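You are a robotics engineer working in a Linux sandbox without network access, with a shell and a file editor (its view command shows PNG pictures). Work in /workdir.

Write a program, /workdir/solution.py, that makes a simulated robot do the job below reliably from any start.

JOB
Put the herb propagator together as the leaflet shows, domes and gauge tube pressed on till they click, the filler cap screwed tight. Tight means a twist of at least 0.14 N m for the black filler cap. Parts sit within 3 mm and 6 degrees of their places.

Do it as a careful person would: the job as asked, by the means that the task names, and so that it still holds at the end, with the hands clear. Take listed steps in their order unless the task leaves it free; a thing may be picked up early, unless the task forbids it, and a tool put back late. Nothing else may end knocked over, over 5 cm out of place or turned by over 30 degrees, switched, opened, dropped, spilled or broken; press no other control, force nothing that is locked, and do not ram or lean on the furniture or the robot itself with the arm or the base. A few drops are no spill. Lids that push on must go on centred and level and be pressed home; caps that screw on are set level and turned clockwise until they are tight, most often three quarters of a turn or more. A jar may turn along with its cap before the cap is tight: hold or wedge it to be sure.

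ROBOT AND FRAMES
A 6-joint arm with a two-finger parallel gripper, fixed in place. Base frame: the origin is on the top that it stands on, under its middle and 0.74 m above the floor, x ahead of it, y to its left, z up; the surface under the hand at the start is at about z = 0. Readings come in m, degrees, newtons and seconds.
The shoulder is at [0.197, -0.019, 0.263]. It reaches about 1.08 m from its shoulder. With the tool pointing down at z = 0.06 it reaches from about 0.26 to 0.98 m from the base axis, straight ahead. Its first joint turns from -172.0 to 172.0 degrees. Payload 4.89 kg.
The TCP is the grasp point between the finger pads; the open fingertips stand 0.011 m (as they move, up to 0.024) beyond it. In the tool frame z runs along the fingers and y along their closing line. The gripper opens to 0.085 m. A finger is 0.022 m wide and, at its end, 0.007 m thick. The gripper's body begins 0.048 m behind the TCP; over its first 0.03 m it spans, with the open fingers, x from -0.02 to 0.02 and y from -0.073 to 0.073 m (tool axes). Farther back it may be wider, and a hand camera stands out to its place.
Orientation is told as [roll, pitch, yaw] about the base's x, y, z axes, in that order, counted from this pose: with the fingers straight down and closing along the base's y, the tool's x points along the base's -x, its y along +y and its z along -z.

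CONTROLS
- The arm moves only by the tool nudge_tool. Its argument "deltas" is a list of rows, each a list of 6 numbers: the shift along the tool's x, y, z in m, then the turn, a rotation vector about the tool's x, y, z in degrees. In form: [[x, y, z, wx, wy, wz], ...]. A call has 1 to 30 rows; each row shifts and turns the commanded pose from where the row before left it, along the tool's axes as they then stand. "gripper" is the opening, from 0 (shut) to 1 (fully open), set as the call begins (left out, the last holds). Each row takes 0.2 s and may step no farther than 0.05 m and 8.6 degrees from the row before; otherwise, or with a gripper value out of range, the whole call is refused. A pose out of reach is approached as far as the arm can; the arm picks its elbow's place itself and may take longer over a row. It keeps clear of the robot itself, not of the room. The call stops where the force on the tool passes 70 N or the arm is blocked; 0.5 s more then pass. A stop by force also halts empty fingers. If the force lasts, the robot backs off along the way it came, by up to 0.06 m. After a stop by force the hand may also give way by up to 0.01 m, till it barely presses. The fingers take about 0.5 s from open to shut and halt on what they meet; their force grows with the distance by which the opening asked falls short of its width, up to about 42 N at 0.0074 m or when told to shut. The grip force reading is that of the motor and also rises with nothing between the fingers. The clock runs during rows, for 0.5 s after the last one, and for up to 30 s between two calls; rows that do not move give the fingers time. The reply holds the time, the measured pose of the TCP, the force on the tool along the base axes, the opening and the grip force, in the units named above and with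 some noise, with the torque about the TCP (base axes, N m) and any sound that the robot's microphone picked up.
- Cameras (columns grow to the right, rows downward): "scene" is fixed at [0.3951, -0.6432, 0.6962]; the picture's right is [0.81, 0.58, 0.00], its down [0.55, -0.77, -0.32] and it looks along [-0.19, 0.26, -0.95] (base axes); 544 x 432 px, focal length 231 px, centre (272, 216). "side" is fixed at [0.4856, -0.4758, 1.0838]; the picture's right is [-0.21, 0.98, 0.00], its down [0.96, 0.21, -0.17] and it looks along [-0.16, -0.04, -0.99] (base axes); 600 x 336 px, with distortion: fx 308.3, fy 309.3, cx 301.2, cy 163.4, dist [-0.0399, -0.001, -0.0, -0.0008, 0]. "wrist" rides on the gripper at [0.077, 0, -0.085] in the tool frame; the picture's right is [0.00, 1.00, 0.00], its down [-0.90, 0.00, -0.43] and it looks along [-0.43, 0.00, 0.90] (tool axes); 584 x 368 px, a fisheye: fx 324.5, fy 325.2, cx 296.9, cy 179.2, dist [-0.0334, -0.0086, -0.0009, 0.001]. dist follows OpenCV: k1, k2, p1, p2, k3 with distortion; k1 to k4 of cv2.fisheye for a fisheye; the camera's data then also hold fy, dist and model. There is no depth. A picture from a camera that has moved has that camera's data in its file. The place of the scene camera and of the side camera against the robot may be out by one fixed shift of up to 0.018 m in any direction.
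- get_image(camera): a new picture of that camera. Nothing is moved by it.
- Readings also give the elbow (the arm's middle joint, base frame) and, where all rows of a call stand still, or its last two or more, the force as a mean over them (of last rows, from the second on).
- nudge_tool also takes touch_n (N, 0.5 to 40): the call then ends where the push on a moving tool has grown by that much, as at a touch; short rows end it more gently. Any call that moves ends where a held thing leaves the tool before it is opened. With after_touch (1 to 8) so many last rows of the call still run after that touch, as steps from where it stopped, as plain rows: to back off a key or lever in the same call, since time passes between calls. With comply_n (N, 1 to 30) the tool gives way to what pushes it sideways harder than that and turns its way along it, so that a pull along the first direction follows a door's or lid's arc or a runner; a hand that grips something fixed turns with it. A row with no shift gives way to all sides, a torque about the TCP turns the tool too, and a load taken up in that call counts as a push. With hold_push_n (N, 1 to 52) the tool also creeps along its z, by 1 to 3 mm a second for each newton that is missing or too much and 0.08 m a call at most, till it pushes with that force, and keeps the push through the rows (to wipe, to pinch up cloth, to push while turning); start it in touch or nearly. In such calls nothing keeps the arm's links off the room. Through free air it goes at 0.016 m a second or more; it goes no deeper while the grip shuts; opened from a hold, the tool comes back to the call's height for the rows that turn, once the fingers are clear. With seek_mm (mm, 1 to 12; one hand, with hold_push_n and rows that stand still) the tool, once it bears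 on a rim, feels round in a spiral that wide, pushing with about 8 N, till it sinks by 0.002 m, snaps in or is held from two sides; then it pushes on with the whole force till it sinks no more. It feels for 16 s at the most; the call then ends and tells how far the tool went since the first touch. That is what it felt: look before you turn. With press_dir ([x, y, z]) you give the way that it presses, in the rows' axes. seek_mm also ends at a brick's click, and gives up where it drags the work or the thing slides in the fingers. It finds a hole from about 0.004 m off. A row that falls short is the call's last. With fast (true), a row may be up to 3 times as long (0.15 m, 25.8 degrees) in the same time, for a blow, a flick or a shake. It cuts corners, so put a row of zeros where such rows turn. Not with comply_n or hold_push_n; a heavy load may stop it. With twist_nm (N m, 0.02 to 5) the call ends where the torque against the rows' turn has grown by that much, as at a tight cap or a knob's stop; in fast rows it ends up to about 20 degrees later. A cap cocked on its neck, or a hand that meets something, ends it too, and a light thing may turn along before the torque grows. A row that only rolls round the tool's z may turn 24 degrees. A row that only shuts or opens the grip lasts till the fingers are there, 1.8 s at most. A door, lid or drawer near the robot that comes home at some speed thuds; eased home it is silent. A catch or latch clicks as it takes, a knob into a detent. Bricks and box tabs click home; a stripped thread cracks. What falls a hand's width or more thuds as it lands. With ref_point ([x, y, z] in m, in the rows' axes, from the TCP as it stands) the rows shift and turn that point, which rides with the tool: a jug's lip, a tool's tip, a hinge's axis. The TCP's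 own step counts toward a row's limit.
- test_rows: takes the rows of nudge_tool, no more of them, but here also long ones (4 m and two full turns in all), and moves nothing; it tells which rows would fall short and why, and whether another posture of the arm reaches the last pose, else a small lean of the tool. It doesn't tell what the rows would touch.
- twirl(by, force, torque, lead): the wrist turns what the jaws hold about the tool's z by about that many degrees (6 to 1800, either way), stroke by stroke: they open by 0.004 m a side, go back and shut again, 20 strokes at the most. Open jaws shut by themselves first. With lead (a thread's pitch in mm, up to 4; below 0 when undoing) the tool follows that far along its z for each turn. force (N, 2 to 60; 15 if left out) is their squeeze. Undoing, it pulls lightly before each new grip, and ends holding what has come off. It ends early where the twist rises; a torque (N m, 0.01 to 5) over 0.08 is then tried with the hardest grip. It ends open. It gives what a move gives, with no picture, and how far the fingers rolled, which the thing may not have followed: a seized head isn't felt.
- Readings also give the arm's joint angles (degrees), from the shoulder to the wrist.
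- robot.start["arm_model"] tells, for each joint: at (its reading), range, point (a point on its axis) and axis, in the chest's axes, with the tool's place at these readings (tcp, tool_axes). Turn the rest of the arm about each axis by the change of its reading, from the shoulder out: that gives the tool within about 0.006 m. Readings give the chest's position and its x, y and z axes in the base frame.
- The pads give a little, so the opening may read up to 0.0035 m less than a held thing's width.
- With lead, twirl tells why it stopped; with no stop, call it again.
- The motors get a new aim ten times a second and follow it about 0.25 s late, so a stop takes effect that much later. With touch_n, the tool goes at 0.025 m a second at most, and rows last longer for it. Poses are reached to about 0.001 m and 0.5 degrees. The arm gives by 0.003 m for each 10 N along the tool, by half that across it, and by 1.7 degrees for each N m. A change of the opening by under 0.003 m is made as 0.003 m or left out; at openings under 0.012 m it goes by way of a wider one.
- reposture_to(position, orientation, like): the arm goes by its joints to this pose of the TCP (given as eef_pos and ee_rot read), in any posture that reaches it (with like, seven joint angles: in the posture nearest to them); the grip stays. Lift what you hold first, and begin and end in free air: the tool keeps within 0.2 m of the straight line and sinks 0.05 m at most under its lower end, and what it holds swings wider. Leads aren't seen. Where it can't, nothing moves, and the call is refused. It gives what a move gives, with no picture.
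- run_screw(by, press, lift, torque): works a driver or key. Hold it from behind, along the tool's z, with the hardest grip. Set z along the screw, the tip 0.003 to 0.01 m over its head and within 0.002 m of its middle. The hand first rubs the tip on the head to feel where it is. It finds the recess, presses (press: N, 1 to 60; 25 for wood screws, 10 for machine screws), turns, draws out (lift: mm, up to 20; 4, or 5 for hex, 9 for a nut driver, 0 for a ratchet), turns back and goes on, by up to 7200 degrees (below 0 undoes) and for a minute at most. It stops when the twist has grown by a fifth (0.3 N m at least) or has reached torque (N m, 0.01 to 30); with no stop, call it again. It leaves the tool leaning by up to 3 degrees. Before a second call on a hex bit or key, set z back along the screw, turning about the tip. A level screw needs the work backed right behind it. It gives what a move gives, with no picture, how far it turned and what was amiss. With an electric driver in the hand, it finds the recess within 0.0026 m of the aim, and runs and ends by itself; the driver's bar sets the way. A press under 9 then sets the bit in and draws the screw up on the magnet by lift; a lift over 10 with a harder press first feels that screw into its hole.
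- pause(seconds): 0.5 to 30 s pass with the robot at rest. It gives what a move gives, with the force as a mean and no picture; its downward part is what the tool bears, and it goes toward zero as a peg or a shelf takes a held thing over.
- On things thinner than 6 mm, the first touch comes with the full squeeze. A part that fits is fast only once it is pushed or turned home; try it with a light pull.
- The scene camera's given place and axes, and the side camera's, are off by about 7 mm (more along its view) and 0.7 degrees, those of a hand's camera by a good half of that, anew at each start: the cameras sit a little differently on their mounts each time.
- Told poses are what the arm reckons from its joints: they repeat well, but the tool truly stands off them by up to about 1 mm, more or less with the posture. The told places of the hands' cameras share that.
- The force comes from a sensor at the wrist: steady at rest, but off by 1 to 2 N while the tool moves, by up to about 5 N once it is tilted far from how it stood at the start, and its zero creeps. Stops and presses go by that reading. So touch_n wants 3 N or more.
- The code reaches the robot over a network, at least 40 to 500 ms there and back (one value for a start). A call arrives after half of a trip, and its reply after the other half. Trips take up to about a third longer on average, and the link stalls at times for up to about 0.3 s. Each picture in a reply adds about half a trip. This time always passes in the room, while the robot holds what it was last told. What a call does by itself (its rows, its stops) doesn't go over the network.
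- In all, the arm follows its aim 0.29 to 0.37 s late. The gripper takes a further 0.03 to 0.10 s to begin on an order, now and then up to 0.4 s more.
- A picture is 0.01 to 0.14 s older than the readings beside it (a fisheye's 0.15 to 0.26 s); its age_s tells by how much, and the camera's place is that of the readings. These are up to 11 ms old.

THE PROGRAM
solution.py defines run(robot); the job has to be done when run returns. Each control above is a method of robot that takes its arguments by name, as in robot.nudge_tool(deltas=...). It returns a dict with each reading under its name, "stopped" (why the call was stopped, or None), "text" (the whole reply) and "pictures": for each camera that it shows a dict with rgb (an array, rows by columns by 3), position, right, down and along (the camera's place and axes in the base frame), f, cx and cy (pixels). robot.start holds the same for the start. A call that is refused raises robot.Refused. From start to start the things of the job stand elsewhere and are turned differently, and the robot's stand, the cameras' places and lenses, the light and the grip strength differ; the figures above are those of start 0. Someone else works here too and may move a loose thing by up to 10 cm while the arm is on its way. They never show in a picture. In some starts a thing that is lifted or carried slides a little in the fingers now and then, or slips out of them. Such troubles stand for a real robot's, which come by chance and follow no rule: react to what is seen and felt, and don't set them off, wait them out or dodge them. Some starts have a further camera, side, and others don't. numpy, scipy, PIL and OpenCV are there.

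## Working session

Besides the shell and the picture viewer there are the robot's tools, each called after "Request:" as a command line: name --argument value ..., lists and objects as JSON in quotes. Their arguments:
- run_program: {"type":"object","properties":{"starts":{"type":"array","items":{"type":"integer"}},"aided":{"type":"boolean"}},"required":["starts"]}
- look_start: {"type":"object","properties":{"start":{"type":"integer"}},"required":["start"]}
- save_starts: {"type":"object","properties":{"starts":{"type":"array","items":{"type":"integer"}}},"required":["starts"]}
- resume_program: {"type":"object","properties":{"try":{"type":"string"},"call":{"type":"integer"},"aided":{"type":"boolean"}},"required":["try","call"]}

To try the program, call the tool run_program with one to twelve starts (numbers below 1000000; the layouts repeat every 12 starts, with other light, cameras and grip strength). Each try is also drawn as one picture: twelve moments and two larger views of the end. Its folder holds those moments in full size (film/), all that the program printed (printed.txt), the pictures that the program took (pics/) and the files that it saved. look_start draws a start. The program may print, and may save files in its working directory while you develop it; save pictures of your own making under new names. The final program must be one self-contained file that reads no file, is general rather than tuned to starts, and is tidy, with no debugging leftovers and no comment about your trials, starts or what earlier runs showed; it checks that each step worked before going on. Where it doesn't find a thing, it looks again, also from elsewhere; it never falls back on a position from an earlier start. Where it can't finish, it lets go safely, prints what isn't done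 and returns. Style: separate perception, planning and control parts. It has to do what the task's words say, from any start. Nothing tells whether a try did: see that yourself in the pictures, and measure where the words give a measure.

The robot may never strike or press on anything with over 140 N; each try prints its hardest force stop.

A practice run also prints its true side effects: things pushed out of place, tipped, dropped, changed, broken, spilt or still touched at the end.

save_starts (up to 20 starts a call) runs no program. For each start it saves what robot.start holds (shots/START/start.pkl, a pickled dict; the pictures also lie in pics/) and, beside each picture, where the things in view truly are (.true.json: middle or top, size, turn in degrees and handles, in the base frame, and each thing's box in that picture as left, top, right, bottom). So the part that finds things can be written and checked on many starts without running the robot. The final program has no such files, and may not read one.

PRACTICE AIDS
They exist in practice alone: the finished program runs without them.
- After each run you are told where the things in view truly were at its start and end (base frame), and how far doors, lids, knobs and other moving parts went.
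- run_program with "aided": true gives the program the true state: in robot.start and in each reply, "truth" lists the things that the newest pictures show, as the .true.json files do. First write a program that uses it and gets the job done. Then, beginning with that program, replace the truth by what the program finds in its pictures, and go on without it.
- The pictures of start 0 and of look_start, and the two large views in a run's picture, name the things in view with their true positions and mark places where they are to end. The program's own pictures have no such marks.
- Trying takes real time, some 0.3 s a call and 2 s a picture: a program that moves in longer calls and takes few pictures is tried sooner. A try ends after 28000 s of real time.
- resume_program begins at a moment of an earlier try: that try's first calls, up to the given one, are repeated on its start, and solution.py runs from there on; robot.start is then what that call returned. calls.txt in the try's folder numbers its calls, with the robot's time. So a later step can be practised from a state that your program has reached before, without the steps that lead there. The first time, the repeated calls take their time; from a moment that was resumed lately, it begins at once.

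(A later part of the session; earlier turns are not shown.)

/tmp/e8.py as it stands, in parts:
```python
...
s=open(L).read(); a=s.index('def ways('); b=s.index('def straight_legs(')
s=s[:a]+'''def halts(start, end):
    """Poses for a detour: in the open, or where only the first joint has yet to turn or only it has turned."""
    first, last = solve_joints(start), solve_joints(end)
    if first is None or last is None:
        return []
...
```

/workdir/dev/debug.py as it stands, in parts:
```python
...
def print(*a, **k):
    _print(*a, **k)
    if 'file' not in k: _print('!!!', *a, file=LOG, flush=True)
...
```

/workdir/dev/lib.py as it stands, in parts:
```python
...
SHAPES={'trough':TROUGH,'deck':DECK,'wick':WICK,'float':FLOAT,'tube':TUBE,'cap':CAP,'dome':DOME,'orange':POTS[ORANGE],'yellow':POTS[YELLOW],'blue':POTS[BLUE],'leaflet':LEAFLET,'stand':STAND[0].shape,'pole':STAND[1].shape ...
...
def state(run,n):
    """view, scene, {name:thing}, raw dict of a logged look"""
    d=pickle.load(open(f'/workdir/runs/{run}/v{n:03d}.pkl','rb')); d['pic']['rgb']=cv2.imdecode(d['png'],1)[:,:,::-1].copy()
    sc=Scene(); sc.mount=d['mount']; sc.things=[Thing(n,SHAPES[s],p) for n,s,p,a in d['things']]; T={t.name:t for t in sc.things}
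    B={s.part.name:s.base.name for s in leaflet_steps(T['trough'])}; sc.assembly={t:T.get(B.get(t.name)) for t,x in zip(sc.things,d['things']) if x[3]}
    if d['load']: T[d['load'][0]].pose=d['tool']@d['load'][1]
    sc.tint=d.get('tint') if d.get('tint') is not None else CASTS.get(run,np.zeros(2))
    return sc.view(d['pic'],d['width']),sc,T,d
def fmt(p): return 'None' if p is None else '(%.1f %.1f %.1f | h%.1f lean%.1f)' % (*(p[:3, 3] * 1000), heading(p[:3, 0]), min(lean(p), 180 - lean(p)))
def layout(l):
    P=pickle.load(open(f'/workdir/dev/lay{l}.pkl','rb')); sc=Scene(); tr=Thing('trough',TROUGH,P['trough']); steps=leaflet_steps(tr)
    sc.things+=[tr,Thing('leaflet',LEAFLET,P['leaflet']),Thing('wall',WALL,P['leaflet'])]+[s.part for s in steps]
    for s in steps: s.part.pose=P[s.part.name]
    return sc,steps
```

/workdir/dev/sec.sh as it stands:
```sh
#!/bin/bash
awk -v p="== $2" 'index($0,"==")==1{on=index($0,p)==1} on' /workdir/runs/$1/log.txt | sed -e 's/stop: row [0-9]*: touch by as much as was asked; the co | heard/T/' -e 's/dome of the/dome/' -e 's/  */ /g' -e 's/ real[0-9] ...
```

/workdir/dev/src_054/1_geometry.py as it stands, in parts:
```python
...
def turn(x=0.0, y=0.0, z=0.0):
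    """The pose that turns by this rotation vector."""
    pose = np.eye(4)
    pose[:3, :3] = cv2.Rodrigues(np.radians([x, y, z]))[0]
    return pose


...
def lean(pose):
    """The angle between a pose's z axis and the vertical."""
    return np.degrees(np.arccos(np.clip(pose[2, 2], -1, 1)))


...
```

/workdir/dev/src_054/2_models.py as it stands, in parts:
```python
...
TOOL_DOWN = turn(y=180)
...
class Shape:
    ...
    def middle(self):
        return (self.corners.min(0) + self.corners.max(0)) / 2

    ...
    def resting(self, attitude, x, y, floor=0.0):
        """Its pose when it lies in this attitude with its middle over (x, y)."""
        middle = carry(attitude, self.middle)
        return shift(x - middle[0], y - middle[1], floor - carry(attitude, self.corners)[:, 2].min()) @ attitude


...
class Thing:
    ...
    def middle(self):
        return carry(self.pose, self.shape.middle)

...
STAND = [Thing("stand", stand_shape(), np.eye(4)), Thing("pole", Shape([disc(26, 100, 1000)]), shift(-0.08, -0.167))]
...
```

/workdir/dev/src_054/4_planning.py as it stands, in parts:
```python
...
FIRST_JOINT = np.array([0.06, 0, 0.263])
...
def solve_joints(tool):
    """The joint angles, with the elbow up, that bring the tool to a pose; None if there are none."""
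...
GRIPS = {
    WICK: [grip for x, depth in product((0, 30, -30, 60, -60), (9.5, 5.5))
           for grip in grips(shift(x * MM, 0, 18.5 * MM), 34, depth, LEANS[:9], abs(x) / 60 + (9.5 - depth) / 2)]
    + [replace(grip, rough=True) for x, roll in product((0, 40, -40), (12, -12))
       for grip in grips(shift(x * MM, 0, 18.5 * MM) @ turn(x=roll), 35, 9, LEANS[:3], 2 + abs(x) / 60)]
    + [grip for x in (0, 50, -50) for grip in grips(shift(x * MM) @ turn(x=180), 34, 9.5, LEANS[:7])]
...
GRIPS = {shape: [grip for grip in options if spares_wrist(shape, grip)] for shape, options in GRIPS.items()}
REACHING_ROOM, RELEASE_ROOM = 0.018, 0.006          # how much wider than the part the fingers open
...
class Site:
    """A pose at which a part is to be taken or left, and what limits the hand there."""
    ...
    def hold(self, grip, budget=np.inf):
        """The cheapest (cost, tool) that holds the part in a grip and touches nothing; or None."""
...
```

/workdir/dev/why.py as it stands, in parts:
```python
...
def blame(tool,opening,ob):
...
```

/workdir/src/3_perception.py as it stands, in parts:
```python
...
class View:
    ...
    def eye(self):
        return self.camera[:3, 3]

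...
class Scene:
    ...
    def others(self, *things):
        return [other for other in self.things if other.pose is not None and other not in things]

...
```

```bash
cd /workdir; cat src/5_control.py; cat dev/lib.py dev/why.py dev/dry.py; tail -30 runs/055_start144/printed.txt
```

```text
# ======================================================================================================
# Control
# ======================================================================================================

TOUCH, LIGHT_TOUCH = 5, 3           # newtons


class Arm:
    """Moves the hand and keeps the latest readings. The aim is the pose that the arm was last told."""

    def __init__(self, robot):
        self.robot, self.clicks = robot, 0
        self.note(robot.start)
        self.aim = self.pose

    def note(self, reply):
        roll, pitch, yaw = reply["ee_rot"]
        self.pose = shift(*reply["eef_pos"]) @ turn(z=yaw) @ turn(y=pitch) @ turn(x=roll) @ TOOL_DOWN
        self.width, self.squeeze, self.reply = reply["width"], reply["finger_force"], reply
        self.clicks += any(sound in str(reply.get("heard")) for sound in ("snap", "click"))

    def picture(self):
        return self.robot.get_image(camera="wrist")["pictures"]["wrist"]

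    def rows_through(self, poses):
        return [difference(start, end).tolist() for start, end in zip([self.aim] + poses, poses)]

    def allows(self, poses):
        """Whether the arm's own check finds a way through these poses in reach and clear of the robot."""
        rows = self.rows_through(poses[::-1 - len(poses) // 30][::-1])
        return "fall short" not in self.robot.test_rows(deltas=rows)["text"]

    def send(self, poses, **options):
        """Runs through poses that lie a row apart. Returns why it ended early, or None."""
        for first in range(0, len(poses), 30):
            batch = poses[first:first + 30]
            self.note(self.robot.nudge_tool(deltas=self.rows_through(batch), **options))
            distance, angle = separation(self.pose, batch[-1])
            self.aim = (batch[-1] if angle < 1 else self.pose).copy()
            if self.reply["stopped"] or distance > 0.0025:
                self.aim[:3, 3] = self.pose[:3, 3]
            if self.reply["stopped"] or distance > 0.015 or angle > 4:
                return self.reply["stopped"] or "it fell short"
        return None

    def follow(self, legs, **options):
        """Goes through free air, with a short rest at the end of each leg."""
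        end = legs[-1][-1]
        failure = self.send([pose for leg in legs for pose in leg + leg[-1:]] + [end], **options)
        if not failure and not np.allclose(self.aim, end):
            failure = self.send(straight_line(self.aim, end) + [end] * 2)
        if failure:
            raise Trouble(f"the arm stopped on its way ({failure})")

    def move(self, pose, **options):
        self.follow([straight_line(self.aim, pose)], **options)

    def withdraw(self, pose):
        """Goes toward a pose as far as the arm can."""
        self.send(straight_line(self.aim, pose, 0.02) + [pose] * 2, touch_n=3 * TOUCH)

    def adjust(self, pose):
        """Brings the measured pose to a nearby one, in spite of the friction in the joints."""
        for _ in range(4):
            distance, angle = separation(self.pose, pose)
            if distance > 0.0003 or angle > 0.3:
                self.move(pose @ inverse(self.pose) @ self.aim)

    def feel(self, pose, stride=0.01, force=TOUCH):
        """Goes slowly toward a pose, a stride in each row; returns whether something was in the way."""
        return bool(self.send(straight_line(self.aim, pose, stride) + [pose] * 2, touch_n=force))

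    def set_fingers(self, opening):
        """Opens or shuts the fingers; a stop by force halts them, so they are then told again."""
        for _ in range(3):
            if not self.send([self.aim] * 3, gripper=min(opening / FULL_OPENING, 1.0)):
                break

    def shut(self, width):
        """Shuts the fingers on something of this width, gently, by way of a halt just short of it."""
        self.set_fingers(width + 0.004)
        self.set_fingers(0.0)

    def holds(self, width):
        return self.squeeze > 5 and abs(self.width - width) < min(0.0045, width / 2)

    def press(self, force, **options):
        """Pushes straight down with a force, whichever way the hand leans."""
        self.send([self.aim] * 12, hold_push_n=force, press_dir=(-self.aim[2, :3]).tolist(), **options)
        self.aim = self.pose

    def twirl(self, angle, torque):
        """Turns what lies between the fingers; returns how far they rolled, and whether the torque was met."""
        self.note(self.robot.twirl(by=angle, force=30, torque=torque, lead=np.copysign(3, angle)))
        self.aim = self.pose
        return self.reply.get("fingers rolled", 0.0), "twist" in (self.reply["stopped"] or "")
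import glob,pickle,json,os,time,sys
for _f in sorted(glob.glob('/workdir/src/[1-6]_*.py')): exec(compile(open(_f).read(),_f,'exec'))
np.set_printoptions(precision=4,suppress=True,linewidth=160)
PAL=np.array([[150,190,220],[255,255,255],[30,30,30],[0,150,0],[255,60,0],[0,255,255],[0,110,255],[0,0,220],[90,90,90]],np.uint8)
def loadpic(f):
    p=json.load(open(f[:-4]+'.json')); p['rgb']=cv2.imread(f)[:,:,::-1].copy(); return p
def overlay(view,things,others=None,sc=2,blind=False):
    im=cv2.resize(view.picture['rgb'][:,:,::-1],None,fx=sc,fy=sc,interpolation=cv2.INTER_CUBIC)
    if blind:
        c,_=cv2.findContours(cv2.resize(view.blind,None,fx=sc,fy=sc),cv2.RETR_LIST,cv2.CHAIN_APPROX_SIMPLE); cv2.drawContours(im,c,-1,(255,255,0),1)
    for t in things:
        tr=Trace(view,t,things if others is None else others,2)
        for u in view.project(tr.points): cv2.circle(im,tuple((((u+0.5)*sc-0.5)*16).astype(int).tolist()),14,(255,0,255),-1,cv2.LINE_AA,4)
    return im
KINDS={'green herb trough':TROUGH,'cream pot deck':DECK,'felt wick bar':WICK,'red float':FLOAT,'clear gauge tube':TUBE,'black filler cap':CAP,'clear dome':DOME,'orange basil pot':POTS[ORANGE],'yellow thyme pot':POTS[YELLOW],'blue mint pot':POTS[BLUE]}
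def truth(s):
    T={(t['name'],tuple(np.round(t['centre'],2))):t for k in range(s%12,40,12) for f in glob.glob(f'/workdir/shots/{k}/pics/*.true.json') for t in json.load(open(f))['things']}
    out=[]
    for t in T.values():
        if not any(o['name']==t['name'] and np.linalg.norm(np.subtract(o['centre'],t['centre']))<0.02 for o in out): out.append(t)
    return out
LEAF={0:(-.065,-.505,92),1:(.52,-.563,-180),2:(-.211,.619,91),3:(-.064,-.47,90),4:(.515,-.437,175),6:(.52,-.564,-180),7:(-.048,-.51,96),8:(-.082,-.678,132),9:(-.064,-.52,90),10:(-.025,-.465,89),11:(-.06,-.471,92)}
def LV(f,mount=np.eye(4)):
    d=pickle.load(open(f,'rb')); return View(d['pic'],mount,d['width'])
def miss(thing,s):
    if thing.pose is None: return None
    if thing.shape is LEAFLET:
        if s%12 not in LEAF: return 0
        return 1000*np.linalg.norm(carry(thing.pose,(-.094,0,0))[:2]-LEAF[s%12][:2])
    return 1000*min(np.linalg.norm(thing.middle[:2]-t['centre'][:2]) for t in truth(s) if KINDS.get(t['name']) is thing.shape)
SHAPES={'trough':TROUGH,'deck':DECK,'wick':WICK,'float':FLOAT,'tube':TUBE,'cap':CAP,'dome':DOME,'orange':POTS[ORANGE],'yellow':POTS[YELLOW],'blue':POTS[BLUE],'leaflet':LEAFLET,'stand':STAND[0].shape,'pole':STAND[1].shape,'wall':WALL}
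CASTS=pickle.load(open('/workdir/dev/casts.pkl','rb')) if os.path.exists('/workdir/dev/casts.pkl') else {}
def state(run,n):
    """view, scene, {name:thing}, raw dict of a logged look"""
    d=pickle.load(open(f'/workdir/runs/{run}/v{n:03d}.pkl','rb')); d['pic']['rgb']=cv2.imdecode(d['png'],1)[:,:,::-1].copy()
    sc=Scene(); sc.mount=d['mount']; sc.things=[Thing(n,SHAPES[s],p) for n,s,p,a in d['things']]; T={t.name:t for t in sc.things}
    B={s.part.name:s.base.name for s in leaflet_steps(T['trough'])}; sc.assembly={t:T.get(B.get(t.name)) for t,x in zip(sc.things,d['things']) if x[3]}
    if d['load']: T[d['load'][0]].pose=d['tool']@d['load'][1]
    sc.tint=d.get('tint') if d.get('tint') is not None else CASTS.get(run,np.zeros(2))
    return sc.view(d['pic'],d['width']),sc,T,d
def fmt(p): return 'None' if p is None else '(%.1f %.1f %.1f | h%.1f lean%.1f)' % (*(p[:3, 3] * 1000), heading(p[:3, 0]), min(lean(p), 180 - lean(p)))
def layout(l):
    P=pickle.load(open(f'/workdir/dev/lay{l}.pkl','rb')); sc=Scene(); tr=Thing('trough',TROUGH,P['trough']); steps=leaflet_steps(tr)
    sc.things+=[tr,Thing('leaflet',LEAFLET,P['leaflet']),Thing('wall',WALL,P['leaflet'])]+[s.part for s in steps]
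    for s in steps: s.part.pose=P[s.part.name]
    return sc,steps
exec(open('dev/lib.py').read())
def blame(tool,opening,ob):
    out=[]
    for nm,t in (('at',tool),('-25',tool@shift(z=-.025)),('-80',standing_back(tool))):
        j=solve_joints(t)
        if j is None: out.append((-1,nm,'ik','')); continue
        u,f,w=(placed(fr,b) for fr,b in zip(link_frames(j),LINK_BALLS)); body=placed(t,WRIST_BALLS)
        out.append(((np.linalg.norm(body[:, None, :3] - u[:, :3], axis=2) - body[:, 3:] - u[:, 3]).min(),nm,'body','upper'))
        for ln,b in (('upper',u[3:]),('fore',f),('wrist',w),('body',body),('hand',placed(t,hand_balls(round(opening,3))))):
            out+=[(least_gap(b,[o]),nm,ln,o.name) for o in ob]+[((b[:,2]-b[:,3]).min(),nm,ln,'table')]
    return sorted(out)
if __name__=='__main__':
  for a in sys.argv[1:]:
    l,name=a.split(':'); sc,steps=layout(int(l))
    for st in steps:
        p=st.part
        if name in p.name: break
        p.pose=st.goal
    ob=sc.others(p); res=[]
    for i,g in enumerate(GRIPS[p.shape]):
        for lk in p.shape.likenesses:
            tool=p.pose@lk@g.pose
            if lean(tool@TOOL_DOWN)>80 or solve_joints(tool) is None: continue
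            b=blame(tool,min(.085,g.width+REACHING_ROOM),ob); res.append((b[0][0],i,fmt(tool),[(round(1000*x[0]),*x[1:]) for x in b[:3]]))
    print(a,fmt(p.pose),len(res))
    for r in sorted(res,key=lambda r:-r[0])[:5]: print('   ',*r[1:])
# dry.py first last [v] : the job's logic on a kinematic stand-in, over jittered layouts
import sys; exec(open('/workdir/dev/lib.py').read())
def foot(t): return cv2.convexHull(np.float32(carry(t.pose,t.shape.corners)[:,:2]))
def fgap(a,b):
    A,B=foot(a),foot(b)
    if cv2.intersectConvexConvex(A,B)[0]>0: return -0.005 if b is STAND[0] and cv2.intersectConvexConvex(A,B)[0]<2e-4 else -1
    return -max(max(cv2.pointPolygonTest(B,tuple(map(float,p[0])),True) for p in A),max(cv2.pointPolygonTest(A,tuple(map(float,p[0])),True) for p in B))
TABLES={0:(-.25,.6,-1.3,.13),2:(-.35,.47,-.3,1.2),1:(-.3,1.2,-.72,.12),4:(-.3,1.2,-.6,.25),6:(-.3,1.2,-.72,.12),8:(-.4,.62,-1.3,.13)}
def make(seed):
    rng=np.random.default_rng(seed); l=seed%12; sc,steps=layout(l); T={t.name:t for t in sc.things}; box=TABLES.get(l,TABLES[0])
    done=[T['leaflet']]; order=[T['trough'],T['pot deck'],T['wick bar']]; order+=[s.part for s in steps if s.part not in order]
    for t in order:
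        p0=t.pose; c=shift(*t.middle[:2])
        for k in range(3000):
            big=t.shape in (TROUGH,DECK); s=(0.035 if big else 0.06)*(1+k/300)
            a=(rng.normal()*6 if rng.random()<.5 else rng.uniform(-80,80)) if t.shape is TROUGH else rng.normal()*8+180*(rng.random()<.15) if big else rng.uniform(0,360)
            t.pose=shift(*rng.normal(size=2)*s)@c@turn(z=a)@inverse(c)@p0; f=foot(t)[:,0]
            if not(0.21<np.linalg.norm(t.middle[:2])<1.035 and f[:,0].min()>box[0] and f[:,0].max()<box[1]-.03 and f[:,1].min()>box[2] and f[:,1].max()<box[3]-.03): continue
            if t.shape is TROUGH and not .48<np.linalg.norm(t.middle[:2]-FIRST_JOINT[:2])<.73: continue
            if abs(heading(t.middle-FIRST_JOINT))>127 or T['wall'].distance(t.middle[None],1)[0]<0.16: continue
            if fgap(t,STAND[0])>-0.008 and all(fgap(t,o)>0.019 for o in done): break
        else: raise RuntimeError
        done.append(t)
    return sc,steps,box
AUDIT=os.environ.get('AUDIT'); WORST={}
def audit(job,tools,w):
    ld=job.load; held=ld and ld.thing; fr=sys._getframe(2); names=[]
    while fr: names.append(fr.f_code.co_name); fr=fr.f_back
    where=next(n for n in names if n in ('travel','reach_round','shove','let_go','lower','line_up','recover','screw_tight','right_wick','give_up','run'))
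    obs=[t for t in job.scene.others(held) if not(where in('reach_round','let_go','screw_tight','shove') and np.linalg.norm(t.middle-tools[0][:3,3])<.1+t.shape.radius and (t is job.now or t is job.target))]
    g=robot_gaps(tools,w,obs)
    if g[0]==-1: rows=[('reach',-1)]
    else: rows=[('robot-'+t.name,x) for t,x in zip(obs+[Thing('top',None)],g)]
    if ld:
        obs=[t for t in obs if where=='travel' or t not in job.scene.assembly]
        rows+=[('load-'+t.name,x) for t,x in zip(obs,ld.gaps(tools,obs))]
    for k,x in rows:
        k=where+':'+k+'@'+job.now.name if job.now else k
        if x<(0.004 if where=='travel' else 0.0): WORST[k]=min(WORST.get(k,1),x)
class Robot:
    class Refused(Exception): pass
    def __init__(s,pose): s.p,s.w,s.rows,s.job=pose,.085,0,None; s.start=s.reply()
    def reply(s): return dict(eef_pos=list(s.p[:3,3]),ee_rot=list(Rotation.from_matrix((s.p@TOOL_DOWN)[:3,:3]).as_euler('xyz',degrees=True)),width=s.w,finger_force=20,stopped=None,text='')
    def nudge_tool(s,deltas,gripper=None,**k):
        assert 1<=len(deltas)<=30
        for r in deltas:
            assert np.linalg.norm(r[:3])<=.05 and np.linalg.norm(r[3:])<=8.6,r
            q=s.p@displacement(r)
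            if AUDIT and s.job and np.abs(r).max()>1e-6: audit(s.job,straight_line(s.p,q,.012,2.5),s.w if gripper is None else max(s.w,gripper*.085))
            s.p=q; s.rows+=1
        if gripper is not None: s.w=gripper*.085
        return s.reply()
    def test_rows(s,deltas): return {'text':''}
class Blank:
    def __init__(s,tool): s.eye=camera_place(tool)
    def shows(s,p): return np.zeros(len(p),bool)
    def cover(s,t): pass
LOG=[]
Job.look=lambda s:(s.load and setattr(s.load.thing,'pose',s.arm.pose@s.load.in_tool),Blank(s.arm.pose))[1]
Scene.search=lambda s,v,part,*a:(0.9,TRUE.get(part) if part.pose is None else part.pose); Scene.search_askew=lambda *a:(0.0,None); Scene.settle=lambda *a:0.9
Job.find_mouth=lambda s,c:None
def _shut(s,w): s.robot.w=w; s.note(s.robot.reply())
Arm.shut=_shut
def _press(s,*a,**k): s.clicks+=1
Arm.press=_press; Arm.twirl=lambda s,*a:(TW.append(1),(540,True) if len(TW)%2 else (5,True))[1]; TW=[]
Job.lower=lambda s,goal:s.arm.move(shift(z=-s.height_over(goal))@s.arm.aim)
def _bare(s,points):
    ok=(points[:,0]>s.box[0])&(points[:,0]<s.box[1])&(points[:,1]>s.box[2])&(points[:,1]<s.box[3])
    p=points*(1,1,0)+(0,0,.004); return (ok&(np.min([t.distance(p) for t in s.scene.others() if t is not s.job.now],0)>0.002)).mean()
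Top.bareness_under=_bare
def wrap(name,f):
    old=getattr(Job,name); setattr(Job,name,lambda s,*a,**k:(f(s,*a),old(s,*a,**k))[1])
wrap('reach_round',lambda s,p,*a:setattr(s,'target',p)); wrap('shove',lambda s,p,st:LOG.append('SHOVE '+p.name)); wrap('put_down',lambda s,p:LOG.append('via '+s.load.thing.name)); wrap('install',lambda s,st:setattr(s,'now',st.part))
def _survey(s):
    assert len(s.look_round(s.trough.middle))==4 and len(s.look_round(*carry(s.trough.pose,[(.12,0,0),(-.12,0,0)]),height=.17))==4
    s.scene.assembly[s.trough]=None
    for t in s.scene.others(*STAND):
        if t.shape is not WALL: s.scene.top.extend(t)
Job.survey=_survey; ATTEMPTS=4; TRUE={}
def dry(seed):
    sc,steps,box=make(seed); T={t.name:t for t in sc.things}; m=T['trough'].middle
    job=Job(Robot(shift(*handy(m)[:2],.37)@turn(z=heading(m))@TOOL_DOWN))
    for t in job.scene.things[2:]: t.pose=TRUE[t]=T[t.name].pose
    top=job.scene.top; top.box,top.scene,top.job=box,job.scene,job; job.now=None
    LOG.clear(); TW.clear(); WORST.clear(); job.target=None; job.arm.robot.job=job; job.run(); return job
_print=print
def print(*a): LOG.append(' '.join(map(str,a)))
if __name__=='__main__':
    for seed in (range(int(sys.argv[1]),int(sys.argv[2])) if ',' not in sys.argv[1] else map(int,sys.argv[1].strip(',').split(','))):
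        t=time.time()
        try: job=dry(seed)
        except (RuntimeError,AssertionError) as e: _print(seed,'SKIP',repr(e)); continue
        ok='put together' in LOG[-1]; out=[x.replace('dome of the ','d-').split('. Not done')[0] for x in LOG[:-1 if ok else None]]; out=[x for i,x in enumerate(out) if x not in out[:i]]
        where='' if ok else fmt(TRUE[job.now])
        _print(seed,'L%d'%(seed%12),'OK' if ok else 'FAIL','%.0fs'%(time.time()-t),where,'; '.join(out),*['[%s %.0f]'%(k.replace('dome of the ','d-'),1000*x) for k,x in WORST.items()],flush=True)
yellow pot: it is not seen where it was
yellow pot: it cannot be gripped where it lies
yellow pot: it cannot be gripped where it lies
yellow pot: it cannot be gripped where it lies
yellow pot: it cannot be gripped where it lies
yellow pot: it cannot be gripped where it lies
yellow pot: it cannot be gripped where it lies
yellow pot: it cannot be gripped where it lies
yellow pot: it cannot be gripped where it lies
yellow pot: it cannot be gripped where it lies
Stopped: the yellow pot could not be fitted. Not done: yellow pot, blue pot, dome of the orange pot, dome of the yellow pot, dome of the blue pot.
```

```bash
cd /workdir; cat src/1_geometry.py | sed -n 1,174p; sed -n 1,204p src/2_models.py
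```

```text
"""Assembles the herb propagator in the order of its leaflet.

The wick bar and the float go into the trough, the deck goes over them, then follow the gauge tube, the
filler cap, the three pots and their domes. Every part is found with the hand camera, measured again in
the fingers, set in by touch and checked in a picture before the next one is fetched.

Lengths are in metres and angles in degrees; a pose is a 4 x 4 matrix in the base frame.
"""
from contextlib import suppress
from dataclasses import dataclass, field, replace
from functools import cached_property, lru_cache
from itertools import chain, cycle, islice, product

import cv2
import numpy as np
from scipy.spatial.transform import Rotation

MM = 0.001


class Trouble(Exception):
    """A step did not go as planned."""


# ======================================================================================================
# Geometry
# ======================================================================================================

def shift(x=0.0, y=0.0, z=0.0):
    pose = np.eye(4)
    pose[:3, 3] = x, y, z
    return pose


def turn(x=0.0, y=0.0, z=0.0):
    """The pose that turns by this rotation vector."""
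    pose = np.eye(4)
    pose[:3, :3] = cv2.Rodrigues(np.radians([x, y, z]))[0]
    return pose


def inverse(pose):
    return np.linalg.inv(pose)


def carry(pose, points):
    return np.asarray(points) @ pose[:3, :3].T + pose[:3, 3]


def difference(start, end):
    """The shift and the rotation vector from one pose to another, in the axes of the first."""
    step = inverse(start) @ end
    return np.r_[step[:3, 3], Rotation.from_matrix(step[:3, :3]).as_rotvec(degrees=True)]


def displacement(step):
    return shift(*step[:3]) @ turn(*step[3:])


def separation(start, end):
    """The distance and the angle between two poses."""
    step = difference(start, end)
    return np.linalg.norm(step[:3]), np.linalg.norm(step[3:])


def heading(vector):
    return np.degrees(np.arctan2(vector[1], vector[0]))


def lean(pose):
    """The angle between a pose's z axis and the vertical."""
    return np.degrees(np.arccos(np.clip(pose[2, 2], -1, 1)))


def unit(vectors):
    return vectors / np.maximum(np.linalg.norm(vectors, axis=-1, keepdims=True), 1e-12)


def segment(start, end, spacing):
    """Evenly spread points along a line, and its direction at each."""
    start, end = np.asarray(start, float), np.asarray(end, float)
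    count = max(1, int(np.linalg.norm(end - start) / spacing))
    share = (np.arange(count)[:, None] + 0.5) / count
    return start + share * (end - start), np.tile(unit(end - start), (count, 1))


class Block:
    """A box between two corners, given in millimetres."""

    def __init__(self, low, high, frame=np.eye(4)):
        self.half = (np.array(high) - low) * MM / 2
        self.frame = frame @ shift(*(np.array(high) + low) * MM / 2)
        self.corners = carry(self.frame, np.array(list(product((-1, 1), repeat=3))) * self.half)
        ticks = [np.linspace(-h, h, 2 + int(h / 0.012)) for h in self.half]
        self.surface = carry(self.frame, np.array(list(product(*ticks))))

    def distance(self, points):
        excess = np.abs((points - self.frame[:3, 3]) @ self.frame[:3, :3]) - self.half
        return np.linalg.norm(np.maximum(excess, 0), axis=-1) + np.minimum(excess.max(-1), 0)

    def outline(self, eye):
        """The edges of the top face, and those against the background unless the top faces the eye."""
        widest = np.clip(self.distance(eye) / 30, 0.0035, 0.007)
        eye = carry(inverse(self.frame), eye)
        for along, first, second in ((0, 1, 2), (1, 0, 2), (2, 0, 1)):
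            for one, two in product((-1, 1), repeat=2):
                seen = one * eye[first] > self.half[first], two * eye[second] > self.half[second]
                if eye[2] > self.half[2]:
                    wanted = second == 2 and two == 1
                else:
                    wanted = seen[0] != seen[1]
                if wanted:
                    middle, reach = np.zeros(3), np.zeros(3)
                    middle[[first, second]] = one * self.half[first], two * self.half[second]
                    reach[along] = 0.85 * self.half[along]
                    spacing = min(widest, reach[along] / 5)
                    yield segment(*carry(self.frame, [middle - reach, middle + reach]), spacing)


class Lathe:
    """A solid turned about a vertical axis at x, from a counter-clockwise section (r, z) in millimetres."""

    def __init__(self, section, x=0.0, creased=False):
        self.section, self.creased = np.array(section) * MM, creased
        self.centre = np.array([x * MM, 0, 0])
        self.sides = np.roll(self.section, -1, 0) - self.section
        self.normals = unit(self.sides[:, ::-1] * (1, -1))
        self.corners = np.concatenate([self.circle(r, z, 16)[0] for r, z in self.section if r])
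        self.surface = np.concatenate([self.circle(r, z, 8)[0] for r, z in self.section if r])

    def circle(self, radius, height, count):
        angles = np.arange(count) * 2 * np.pi / count
        outward = np.stack([np.cos(angles), np.sin(angles), np.zeros(count)], 1)
        return self.centre + outward * radius + (0, 0, height), outward

    def distance(self, points):
        flat = np.stack([np.hypot(points[..., 0] - self.centre[0], points[..., 1]), points[..., 2]], -1)
        offset = flat[..., None, :] - self.section
        share = np.clip((offset * self.sides).sum(-1) / (self.sides ** 2).sum(-1), 0, 1)
        gaps = np.linalg.norm(offset - share[..., None] * self.sides, axis=-1)
        on_axis = (self.section[:, 0] == 0) & (self.sides[:, 0] == 0)
        spans = (offset[..., 1] >= 0) != (offset[..., 1] >= self.sides[:, 1])
        crossed = spans & ((offset * self.normals).sum(-1) * self.normals[:, 0] < 0)
        return gaps[..., ~on_axis].min(-1) * np.where(crossed.sum(-1) % 2, -1, 1)

    def outline(self, eye):
        """The arcs and lines along which the surface turns away from the eye, and its creases if they show."""
        spacing = np.clip(np.linalg.norm(eye - self.centre) / 60, 0.0018, 0.0036)
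        for index, (radius, height) in enumerate(self.section):
            if radius:
                points, outward = self.circle(radius, height, int(np.clip(2 * np.pi * radius / spacing, 16, 60)))
                sight = unit(eye - points)
                flat = np.stack([(sight * outward).sum(1), sight[:, 2]], 1)
                before, after = flat @ self.normals[index - 1], flat @ self.normals[index]
                wanted = (before * after < 0) & (np.minimum(abs(before), abs(after)) > 0.03)
                wanted |= self.creased & (np.minimum(before, after) > 0.1)
                yield points[wanted], np.cross((0, 0, 1), outward[wanted])
            (across, up), (out, rise) = self.normals[index], self.sides[index]
            sight = eye - self.centre
            if radius and across > 0.1 and abs(rise) > 4 * MM:
                cosine = (radius - up / across * (sight[2] - height)) / np.hypot(*sight[:2])
                for sign in (-1, 1) if abs(cosine) < 0.92 else ():
                    angle = np.arctan2(sight[1], sight[0]) + sign * np.arccos(cosine)
                    way = np.array([np.cos(angle), np.sin(angle), 0])
                    foot = self.centre + radius * way + (0, 0, height)
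                    yield segment(foot, foot + out * way + (0, 0, rise), spacing)


def disc(radius, low, high, x=0.0):
    return Lathe([(0, low), (radius, low), (radius, high), (0, high)], x)


def ring(inner, outer, low, high, x=0.0, creased=False):
    return Lathe([(inner, low), (outer, low), (outer, high), (inner, high)], x, creased)


# ======================================================================================================
# Models of the kit and of the robot
# ======================================================================================================

WOOD, PALE, DARK, GREEN, BLUE, YELLOW, ORANGE, RED, HIDDEN = range(9)
TOOL_DOWN = turn(y=180)


@dataclass(eq=False)
class Shape:
    """What is known of one kind of thing, in its own frame: z up, the origin under its middle."""
    solids: list                                    # what the hand can meet and the eye cannot see through
    paint: list = ()                                # (convex solid, its colours), the key colour first
    edges: list = ()                                # solids whose outline shows sharply
    bands: list = ()                                # (radius, height) of dark lines round the axis
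    spin: int = 1                                   # in how many ways it looks alike about z; 0 if round
    rests: list = field(default_factory=list)       # other turns in which it can lie still
    fallen: object = None                           # a shape with its paint and edges then, if others show

    @cached_property
    def corners(self):
        return np.concatenate([solid.corners for solid in self.solids])

    @cached_property
    def middle(self):
        return (self.corners.min(0) + self.corners.max(0)) / 2

    @cached_property
    def radius(self):
        return np.linalg.norm(self.corners - self.middle, axis=1).max()

    @cached_property
    def surface(self):
        return np.concatenate([solid.surface for solid in self.solids])

    @cached_property
    def likenesses(self):
        """The turns about z that leave it unchanged."""
        count = self.spin or 24
        return [turn(z=360 * index / count) for index in range(count)]

    def seen_at(self, pose):
        return self.fallen if self.fallen and lean(pose) > 45 else self

    def resting(self, attitude, x, y, floor=0.0):
        """Its pose when it lies in this attitude with its middle over (x, y)."""
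        middle = carry(attitude, self.middle)
        return shift(x - middle[0], y - middle[1], floor - carry(attitude, self.corners)[:, 2].min()) @ attitude


@dataclass(eq=False)
class Thing:
    name: str
    shape: Shape
    pose: np.ndarray = None

    @property
    def middle(self):
        return carry(self.pose, self.shape.middle)

    def distance(self, points, within=0.06):
        """The signed distance of points from it; only a lower bound where they are further than within."""
        gaps = np.linalg.norm(points - self.middle, axis=-1) - self.shape.radius
        near = gaps < within
        if near.any():
            local = carry(inverse(self.pose), points[near])
            gaps[near] = np.min([solid.distance(local) for solid in self.shape.solids], 0)
        return gaps


def least_distance(points, things):
    return min(thing.distance(points).min() for thing in things)


RING_PLACES = {ORANGE: -100.5, YELLOW: -28.5, BLUE: 43.5}
COLLAR_PLACE, NECK_PLACE = 106.5, -140.0


def trough_shape():
    body, neck = Block((-175, -52.5, 0), (175, 52.5, 56.6)), ring(10.8, 14, 56.6, 70.2, NECK_PLACE)
    walls = [Block((-175, -52.5, 0), (175, 52.5, 5)), Block((-175, -52.5, 0), (-110, 52.5, 56.6)),
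             Block((166, -52.5, 0), (175, 52.5, 56.6)), Block((159, -52.5, 0), (175, 52.5, 46)),
             Block((-175, 44.5, 0), (175, 52.5, 56.6)), Block((-175, 36.5, 0), (175, 52.5, 46)),
             Block((-175, -52.5, 0), (175, -44.5, 56.6)), Block((-175, -52.5, 0), (175, -36.5, 46))]
    return Shape(walls + [neck], [(body, (GREEN,)), (neck, ())], [body, neck])


def deck_shape():
    plate, collar = Block((-137, -42.5, 0), (137, 42.5, 5.6)), ring(6, 8.8, 5.6, 16, COLLAR_PLACE)
    rings = {colour: ring(24.1, 27.6, 5.6, 19, x) for colour, x in RING_PLACES.items()}
    paint = [(plate, (PALE,))] + [(solid, (colour,)) for colour, solid in rings.items()]
    paint += [(disc(23, 19, 19.1, x), ()) for x in RING_PLACES.values()]
    return Shape([plate, collar, *rings.values()], paint, [plate, *rings.values()])


def wick_shape():
    bar, felt = Block((-95, -17, 0), (95, 17, 12)), Block((-94, -16.1, 12), (94, 16.1, 18.4))
    top, underside = Block((-94, -16.1, 18), (94, 16.1, 18.4)), Block((-95, -17, -0.4), (95, 17, 0), turn(x=180))
    paint = [(top, (PALE,)), (felt, (PALE, DARK)), (bar, (DARK,))]
    return Shape([bar, felt], paint, [felt], spin=2, rests=[turn(x=90), turn(x=180)],
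                 fallen=Shape([bar, felt], paint[::-1], [felt, underside]))


def float_shape():
    body, stem = disc(14.8, 0, 14.8), disc(2.9, 14.8, 66)
    return Shape([body, stem], [(body, (RED,)), (stem, (RED, ORANGE))], [body, stem], spin=0,
                 rests=[turn(y=90), turn(y=103)])


def tube_shape():
    body = Lathe([(0, 0), (12.3, 0), (12.3, 46), (9.2, 50), (0, 50)])
    return Shape([body], [(body, (PALE, DARK))], [body], [(12.4, 22.5), (12.4, 42.5)], spin=0, rests=[turn(y=90)])


def cap_shape():
    body = disc(17.8, 0, 16)
    return Shape([body], [(body, (DARK,))], [body], spin=0, rests=[turn(y=90)])


def pot_shape(colour):
    cone = Lathe([(0, 0), (17.7, 0), (24.3, 40.4), (0, 40.4)])
    band, soil = ring(25.4, 28, 40.4, 52.4, creased=True), disc(25.4, 40.4, 45)
    paint = [(cone, (colour,)), (band, (colour,)), (disc(23, 52.4, 52.5), (DARK, PALE, GREEN))]
    herbs = Lathe([(0, 45), (13, 45), (13, 62), (7, 66), (0, 66)])
    return Shape([cone, band, soil, herbs], paint, [cone, band], spin=0, rests=[turn(y=75.4), turn(y=146)])


def dome_shape():
    body = Lathe([(0, 0), (23, 0), (27.8, 5.7), (26.3, 37), (6, 51), (0, 51)])
    knob = Lathe([(0, 51), (6.8, 51), (6.8, 60.3), (6.2, 62), (0, 62)])
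    return Shape([body, knob], [(body, (PALE,)), (knob, (GREEN,))], [body, knob], spin=0,
                 rests=[turn(y=92), turn(y=113)])


def leaflet_shape():
    """The easel, with its origin under the middle of the sheet's foot and x toward the reader."""
    sheet = Block((-305, -210, -3), (0, 210, 0), turn(y=60))
    back = [Block((-195, -210, 0), (-75, 210, 130)), Block((-195, -210, 0), (-130, 210, 230))]
    return Shape([sheet] + back, [(sheet, ())], [sheet])


def leaflet_marks():
    """Points on and round the sheet's lower end, with the materials that show there."""
    def on_sheet(places):
        return carry(turn(y=60), [(-up * MM, along * MM, 0) for up, along in places])

    width = range(-200, 201, 20)
    return [(on_sheet(product((10,), width)), (PALE,)),
            (on_sheet(product((30, 60, 90, 120), width)), (PALE, GREEN, DARK)),
            (on_sheet([(65, -160), (55, -130), (35, -75), (25, -45), *product((30, 47, 64), (14, 36))]), (GREEN,)),
            (np.array([(0.01, along * MM, 0) for along in width]), (WOOD,)),
            (on_sheet(product((5, 15, 25, 35), (-222, 222))), (WOOD,))]


def stand_shape():
    plate, pedestal = Block((-128, -218, 68), (153, 133, 102)), disc(115, 0, 70)
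    column = Lathe([(0, 100), (80, 100), (65, 160), (65, 340), (0, 340)], 60)
    return Shape([plate, pedestal, column])


TROUGH, DECK, WICK, FLOAT = trough_shape(), deck_shape(), wick_shape(), float_shape()
TUBE, CAP, DOME, LEAFLET = tube_shape(), cap_shape(), dome_shape(), leaflet_shape()
CAP_OVER = shift(z=0.016) @ turn(y=180)                             # turns the cap over in its place
POTS = {colour: pot_shape(colour) for colour in RING_PLACES}
PARTS = (WICK, FLOAT, DECK, TUBE, CAP, DOME, *POTS.values())
WALL = Shape([Block((-260, -1000, 0), (-210, 1000, 1000))])         # in the easel's frame, which backs onto it
STAND = [Thing("stand", stand_shape(), np.eye(4)), Thing("pole", Shape([disc(26, 100, 1000)]), shift(-0.08, -0.167))]

FULL_OPENING = 0.085
CAMERA_IN_TOOL = shift(0.077, 0, -0.085) @ turn(y=-25.5) @ turn(z=90)


def camera_place(tool):
    return carry(tool, CAMERA_IN_TOOL[:3, 3])


def fingertip(opening):
    """How far the fingertips stand beyond the TCP."""
    return np.sqrt(0.0575 ** 2 - (opening / 2 - 0.0057) ** 2) - 0.033


@lru_cache(maxsize=None)
def hand_balls(opening):
    """Balls (x, y, z, radius) that fill the gripper, in the tool frame."""
    half, tip = opening / 2, fingertip(opening)
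    swing = np.arcsin(0.037 / 0.0575) - np.arcsin((half - 0.0057) / 0.0575) - np.radians(11)
    knuckle, heel = (half + 0.0075, tip - 0.0445), (half + 0.0255, tip - 0.051)
    driver = (0.0306 + 0.032 * np.cos(swing), -0.0835 + 0.032 * np.sin(swing))
    links = [((half + 0.004, tip - 0.004), (half + 0.004, tip - 0.034), 0.007, 0.004),
             ((half + 0.001, tip - 0.001), (half + 0.007, tip - 0.001), 0.010, 0.001),
             ((half + 0.008, tip - 0.014), (half + 0.010, tip - 0.036), 0.006, 0.005),
             (knuckle, heel, 0.007, 0.007), (heel, driver, 0.007, 0.008), (knuckle, (0.0132, -0.0775), 0.013, 0.007)]
    balls = []
    for start, end, breadth, radius in links:
        for y, z in np.linspace(start, end, 2 + int(np.hypot(*np.subtract(end, start)) / 0.009)):
            balls += [(x, side * y, z, radius) for x in (-breadth, 0, breadth) for side in (-1, 1)]
    return np.array(balls)


WRIST_BALLS = np.array([(0, 0, -0.103, 0.042), (0, 0, -0.14, 0.045), (0, 0, -0.185, 0.048),
                        (0.085, 0, -0.092, 0.024), (0.055, 0, -0.105, 0.015)]
                       + [(-0.04, y, z, 0.02) for y in (-0.01, 0.01) for z in (-0.072, -0.105)])
```

```bash
cd /workdir; dev/sec.sh 055_start144 "yellow pot" 2>/dev/null | head -70; ls runs/055_start144/v*.pkl | tail -1
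```

```text
== yellow pot call 282
 look 60 (284.3 -908.2 170.4 | h90.0 lean14.5) call 284 t531
 search yellow pot 0.73 (285.1 -980.7 0.0 | h0.0 lean0.0) 0.4s
 grasp yellow pot 5 (283.8 -975.7 65.3 | h105.0 lean30.0) gap15.7
 look 61 (278.1 -958.5 96.1 | h104.9 lean30.1) call 288 t537
 fit yellow pot 1 0.04/0.12 >0.04 0.0 0.0 0.0 
!!! yellow pot: it is not seen where it was
 look 62 (284.1 -907.5 170.2 | h89.9 lean14.4) call 292 t544
 search yellow pot 0.70 (229.7 -1061.7 0.0 | h0.0 lean0.0) 0.9s
 look 63 (204.9 -981.4 164.2 | h50.0 lean27.6) call 295 t546
 search yellow pot 0.72 (230.0 -1060.7 0.0 | h-0.0 lean0.0) 1.1s
!!! SHOVE None 37.2s
!!! yellow pot: it cannot be gripped where it lies
 look 64 (205.4 -981.0 164.5 | h50.0 lean27.6) call 299 t579
 search yellow pot 0.73 (229.8 -1061.0 0.0 | h-0.0 lean0.0) 1.0s
!!! SHOVE None 38.4s
!!! yellow pot: it cannot be gripped where it lies
 look 65 (205.6 -980.9 164.3 | h50.1 lean27.5) call 303 t610
 search yellow pot 0.73 (229.8 -1061.0 0.0 | h-0.0 lean0.0) 0.6s
!!! SHOVE None 19.2s
!!! yellow pot: it cannot be gripped where it lies
 look 66 (205.0 -980.9 164.3 | h50.0 lean27.6) call 307 t641
 search yellow pot 0.74 (229.8 -1061.0 0.0 | h-0.0 lean0.0) 0.3s
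!!! SHOVE None 17.2s
!!! yellow pot: it cannot be gripped where it lies
 look 67 (204.9 -981.5 164.4 | h50.0 lean27.6) call 311 t670
 search yellow pot 0.73 (229.8 -1061.0 0.0 | h-0.0 lean0.0) 0.3s
!!! SHOVE None 17.8s
!!! yellow pot: it cannot be gripped where it lies
 look 68 (205.3 -980.5 164.6 | h50.0 lean27.6) call 315 t700
 search yellow pot 0.73 (229.7 -1061.1 0.0 | h-0.0 lean0.0) 0.4s
!!! SHOVE None 15.5s
!!! yellow pot: it cannot be gripped where it lies
 look 69 (205.4 -981.1 164.8 | h50.0 lean27.6) call 319 t729
 search yellow pot 0.74 (229.8 -1060.9 0.0 | h-0.0 lean0.0) 0.3s
!!! SHOVE None 15.6s
!!! yellow pot: it cannot be gripped where it lies
 look 70 (205.1 -980.9 164.6 | h50.0 lean27.6) call 323 t758
 search yellow pot 0.74 (229.8 -1060.9 0.0 | h-0.0 lean0.0) 0.3s
!!! SHOVE None 15.4s
!!! yellow pot: it cannot be gripped where it lies
 look 71 (205.5 -981.0 164.9 | h50.0 lean27.6) call 327 t786
 search yellow pot 0.74 (229.8 -1061.1 0.0 | h-0.0 lean0.0) 0.3s
!!! SHOVE None 15.4s
!!! yellow pot: it cannot be gripped where it lies
!!! Stopped: the yellow pot could not be fitted. Not done: yellow pot, blue pot, dome orange pot, dome of the yellow pot, dome of the blue p
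runs/055_start144/v071.pkl
```

```bash
cd /workdir; cat > /tmp/w1.py <<'E'
exec(open('dev/why.py').read().split("if __name__")[0])
v,sc,T,d=state('055_start144',71)
for t in sc.things: print(t.name,fmt(t.pose))
p=T['yellow pot']; ob=sc.others(p); res=[]
for i,g in enumerate(GRIPS[p.shape]):
    for lk in p.shape.likenesses:
        tool=p.pose@lk@g.pose
        if lean(tool@TOOL_DOWN)>95 or solve_joints(tool) is None: continue
        b=blame(tool,min(.085,g.width+REACHING_ROOM),ob); res.append((b[0][0],i,fmt(tool),np.round(solve_joints(tool)),[(round(1000*x[0]),*x[1:]) for x in b[:3]]))
print(len(res))
for r in sorted(res,key=lambda r:-r[0])[:25]: print('   ',*r[1:])
E
python3 /tmp/w1.py
```

```text
stand (0.0 0.0 0.0 | h0.0 lean0.0)
pole (-80.0 -167.0 0.0 | h0.0 lean0.0)
trough (264.5 -517.3 0.0 | h87.4 lean0.0)
wick bar (264.5 -517.7 5.8 | h87.5 lean0.0)
float (270.6 -382.0 6.0 | h12.6 lean0.0)
pot deck (265.0 -488.2 46.3 | h87.5 lean0.0)
gauge tube (269.7 -381.8 51.5 | h-107.5 lean0.0)
filler cap (257.8 -657.7 57.0 | h-17.7 lean0.0)
orange pot (260.9 -588.3 24.9 | h-47.6 lean0.0)
yellow pot (229.8 -1060.9 0.0 | h-0.0 lean0.0)
blue pot (461.4 -505.8 0.0 | h-0.0 lean0.0)
dome of the orange pot (261.0 -253.8 0.0 | h0.0 lean0.0)
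dome of the yellow pot (454.1 -357.7 0.0 | h-0.0 lean0.0)
dome of the blue pot (194.9 -146.5 0.0 | h0.0 lean0.0)
leaflet (28.0 -497.1 0.0 | h1.4 lean0.0)
wall (28.0 -497.1 0.0 | h1.4 lean0.0)
0
```

View /workdir/runs/055_start144/film.png

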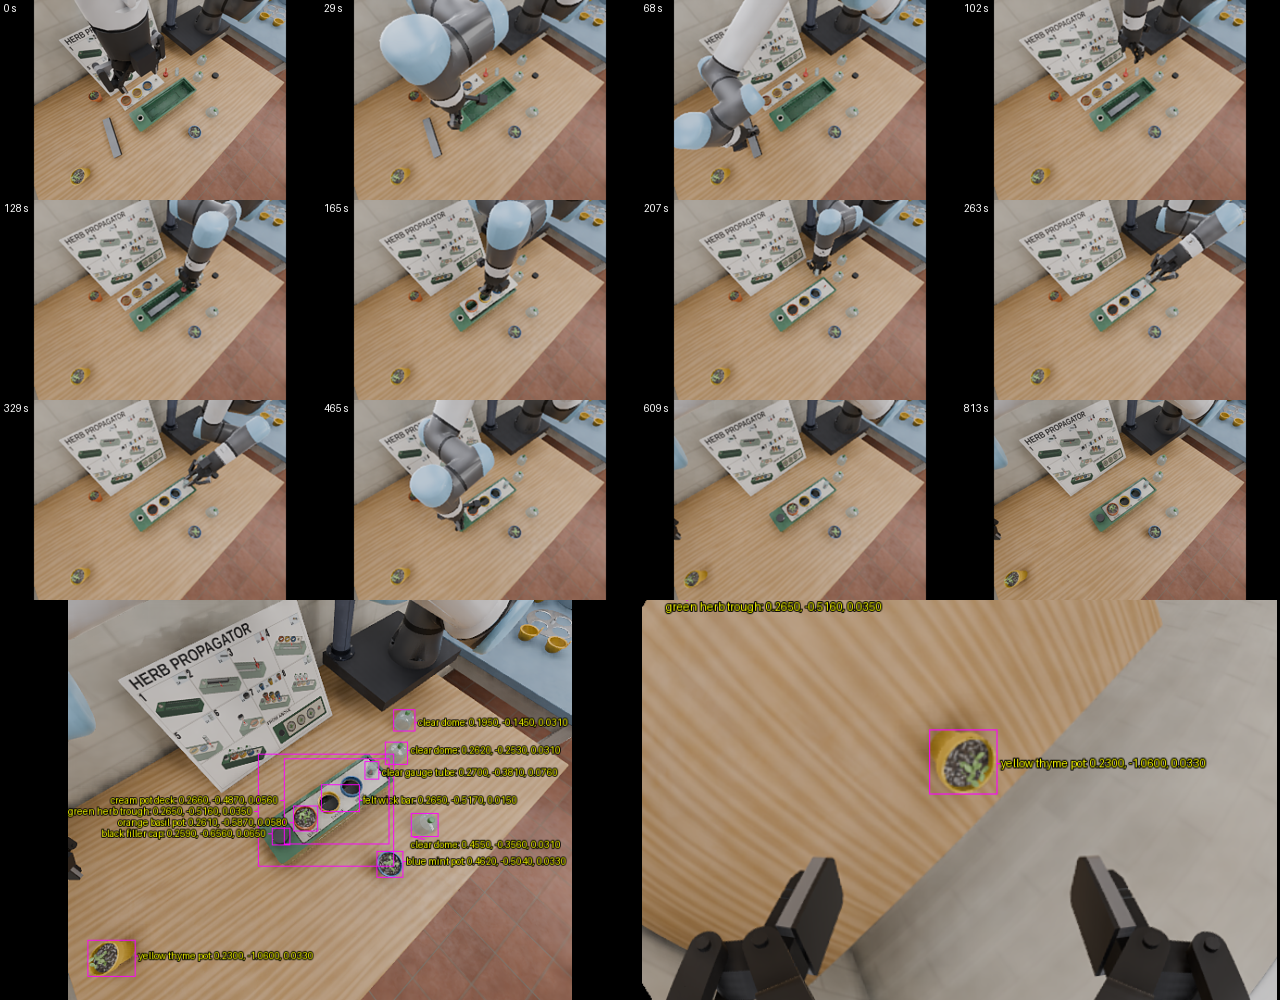

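```bash
cd /workdir; cat > /tmp/w2.py <<'E'
exec(open('dev/lib.py').read())
for l in range(12):
    sc,steps=layout(l)
    rs=sorted(((np.linalg.norm(s.part.middle[:2]-FIRST_JOINT[:2]),s.part.name,s.part.middle[:2]) for s in steps),key=lambda x:-x[0])
    print(l,[('%.3f'%r,n[:9],np.round(m,2).tolist()) for r,n,m in rs[:3]])
for nm in ('wick','float','deck','tube','cap','dome','yellow'):
    sh=SHAPES[nm]
    for att in [np.eye(4)]+([turn(y=90)] if nm=='tube' else []):
      out=[]
      for ang in ((0,45,90,135) if sh.spin or lean(att)>1 else (0,)):
        best=0
        for r in np.arange(1.16,0.9,-0.005):
            p=Thing(nm,sh,sh.resting(turn(z=ang)@att,0.06+r,0)); s=Site(p,p.pose,[STAND[0]])
            hs=[(i,s.hold(g,20)) for i,g in enumerate(GRIPS[sh])]
            hs=[(i,h) for i,h in hs if h]
            if hs: out.append((ang,round(r,3),hs[0][0],round(hs[0][1][0],1),round(lean(hs[0][1][1]@TOOL_DOWN)))); break
      print(nm,lean(att),out)
E
python3 /tmp/w2.py; grep -l "not seen where it was\|has been moved\|not where" runs/0[45]*_start*/printed.txt | wc -l; ls -d runs/0[45]*_start* | wc -l
```

```text
0 [('1.004', 'yellow po', [0.29, -0.98]), ('0.830', 'wick bar', [0.23, -0.81]), ('0.772', 'orange po', [0.01, -0.77])]
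1 [('0.913', 'wick bar', [0.87, -0.41]), ('0.788', 'blue pot', [0.81, -0.24]), ('0.678', 'orange po', [0.74, 0.02])]
2 [('0.947', 'gauge tub', [0.1, 0.95]), ('0.807', 'dome of t', [0.02, 0.81]), ('0.806', 'filler ca', [0.28, 0.78])]
3 [('0.880', 'wick bar', [0.28, -0.85]), ('0.782', 'yellow po', [0.38, -0.71]), ('0.714', 'orange po', [0.16, -0.71])]
4 [('0.877', 'yellow po', [0.93, -0.07]), ('0.872', 'wick bar', [0.86, -0.35]), ('0.747', 'orange po', [0.79, -0.18])]
5 [('1.010', 'yellow po', [0.46, -0.93]), ('0.899', 'blue pot', [0.25, -0.88]), ('0.870', 'wick bar', [0.06, -0.87])]
6 [('0.933', 'orange po', [0.92, -0.36]), ('0.873', 'wick bar', [0.78, -0.5]), ('0.864', 'blue pot', [0.9, -0.21])]
7 [('0.924', 'blue pot', [0.42, -0.85]), ('0.866', 'yellow po', [0.17, -0.86]), ('0.844', 'wick bar', [0.05, -0.84])]
8 [('0.896', 'wick bar', [0.36, -0.85]), ('0.807', 'yellow po', [0.41, -0.73]), ('0.750', 'blue pot', [0.5, -0.61])]
9 [('0.812', 'wick bar', [0.05, -0.81]), ('0.795', 'blue pot', [0.29, -0.76]), ('0.738', 'yellow po', [0.44, -0.63])]
10 [('0.912', 'yellow po', [0.32, -0.87]), ('0.832', 'blue pot', [0.41, -0.75]), ('0.777', 'wick bar', [0.16, -0.77])]
11 [('0.901', 'yellow po', [0.42, -0.83]), ('0.818', 'wick bar', [0.05, -0.82]), ('0.782', 'orange po', [0.51, -0.64])]
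wick 0.0 [(0, np.float64(1.12), 76, np.float64(6.2), 45), (45, np.float64(1.06), 67, np.float64(8.1), 45), (90, np.float64(0.965), 86, np.float64(3.6), 12), (135, np.float64(1.045), 59, np.float64(6.7), 45)]
float 0.0 [(0, np.float64(1.075), 9, np.float64(7.0), 60)]
deck 0.0 [(0, np.float64(1.085), 10, np.float64(6.6), 45), (45, np.float64(1.07), 45, np.float64(6.6), 45), (90, np.float64(0.98), 26, np.float64(7.0), 45), (135, np.float64(1.03), 36, np.float64(6.6), 45)]
tube 0.0 [(0, np.float64(1.07), 10, np.float64(8.1), 60)]
tube 90.0 [(0, np.float64(1.065), 34, np.float64(7.6), 45), (45, np.float64(1.05), 33, np.float64(11.1), 47), (90, np.float64(1.06), 35, np.float64(8.0), 45), (135, np.float64(1.045), 21, np.float64(10.7), 47)]
cap 0.0 [(0, np.float64(1.06), 8, np.float64(4.9), 45)]
dome 0.0 [(0, np.float64(1.075), 9, np.float64(7.0), 60)]
yellow 0.0 [(0, np.float64(1.07), 9, np.float64(7.2), 60)]
10
100
```

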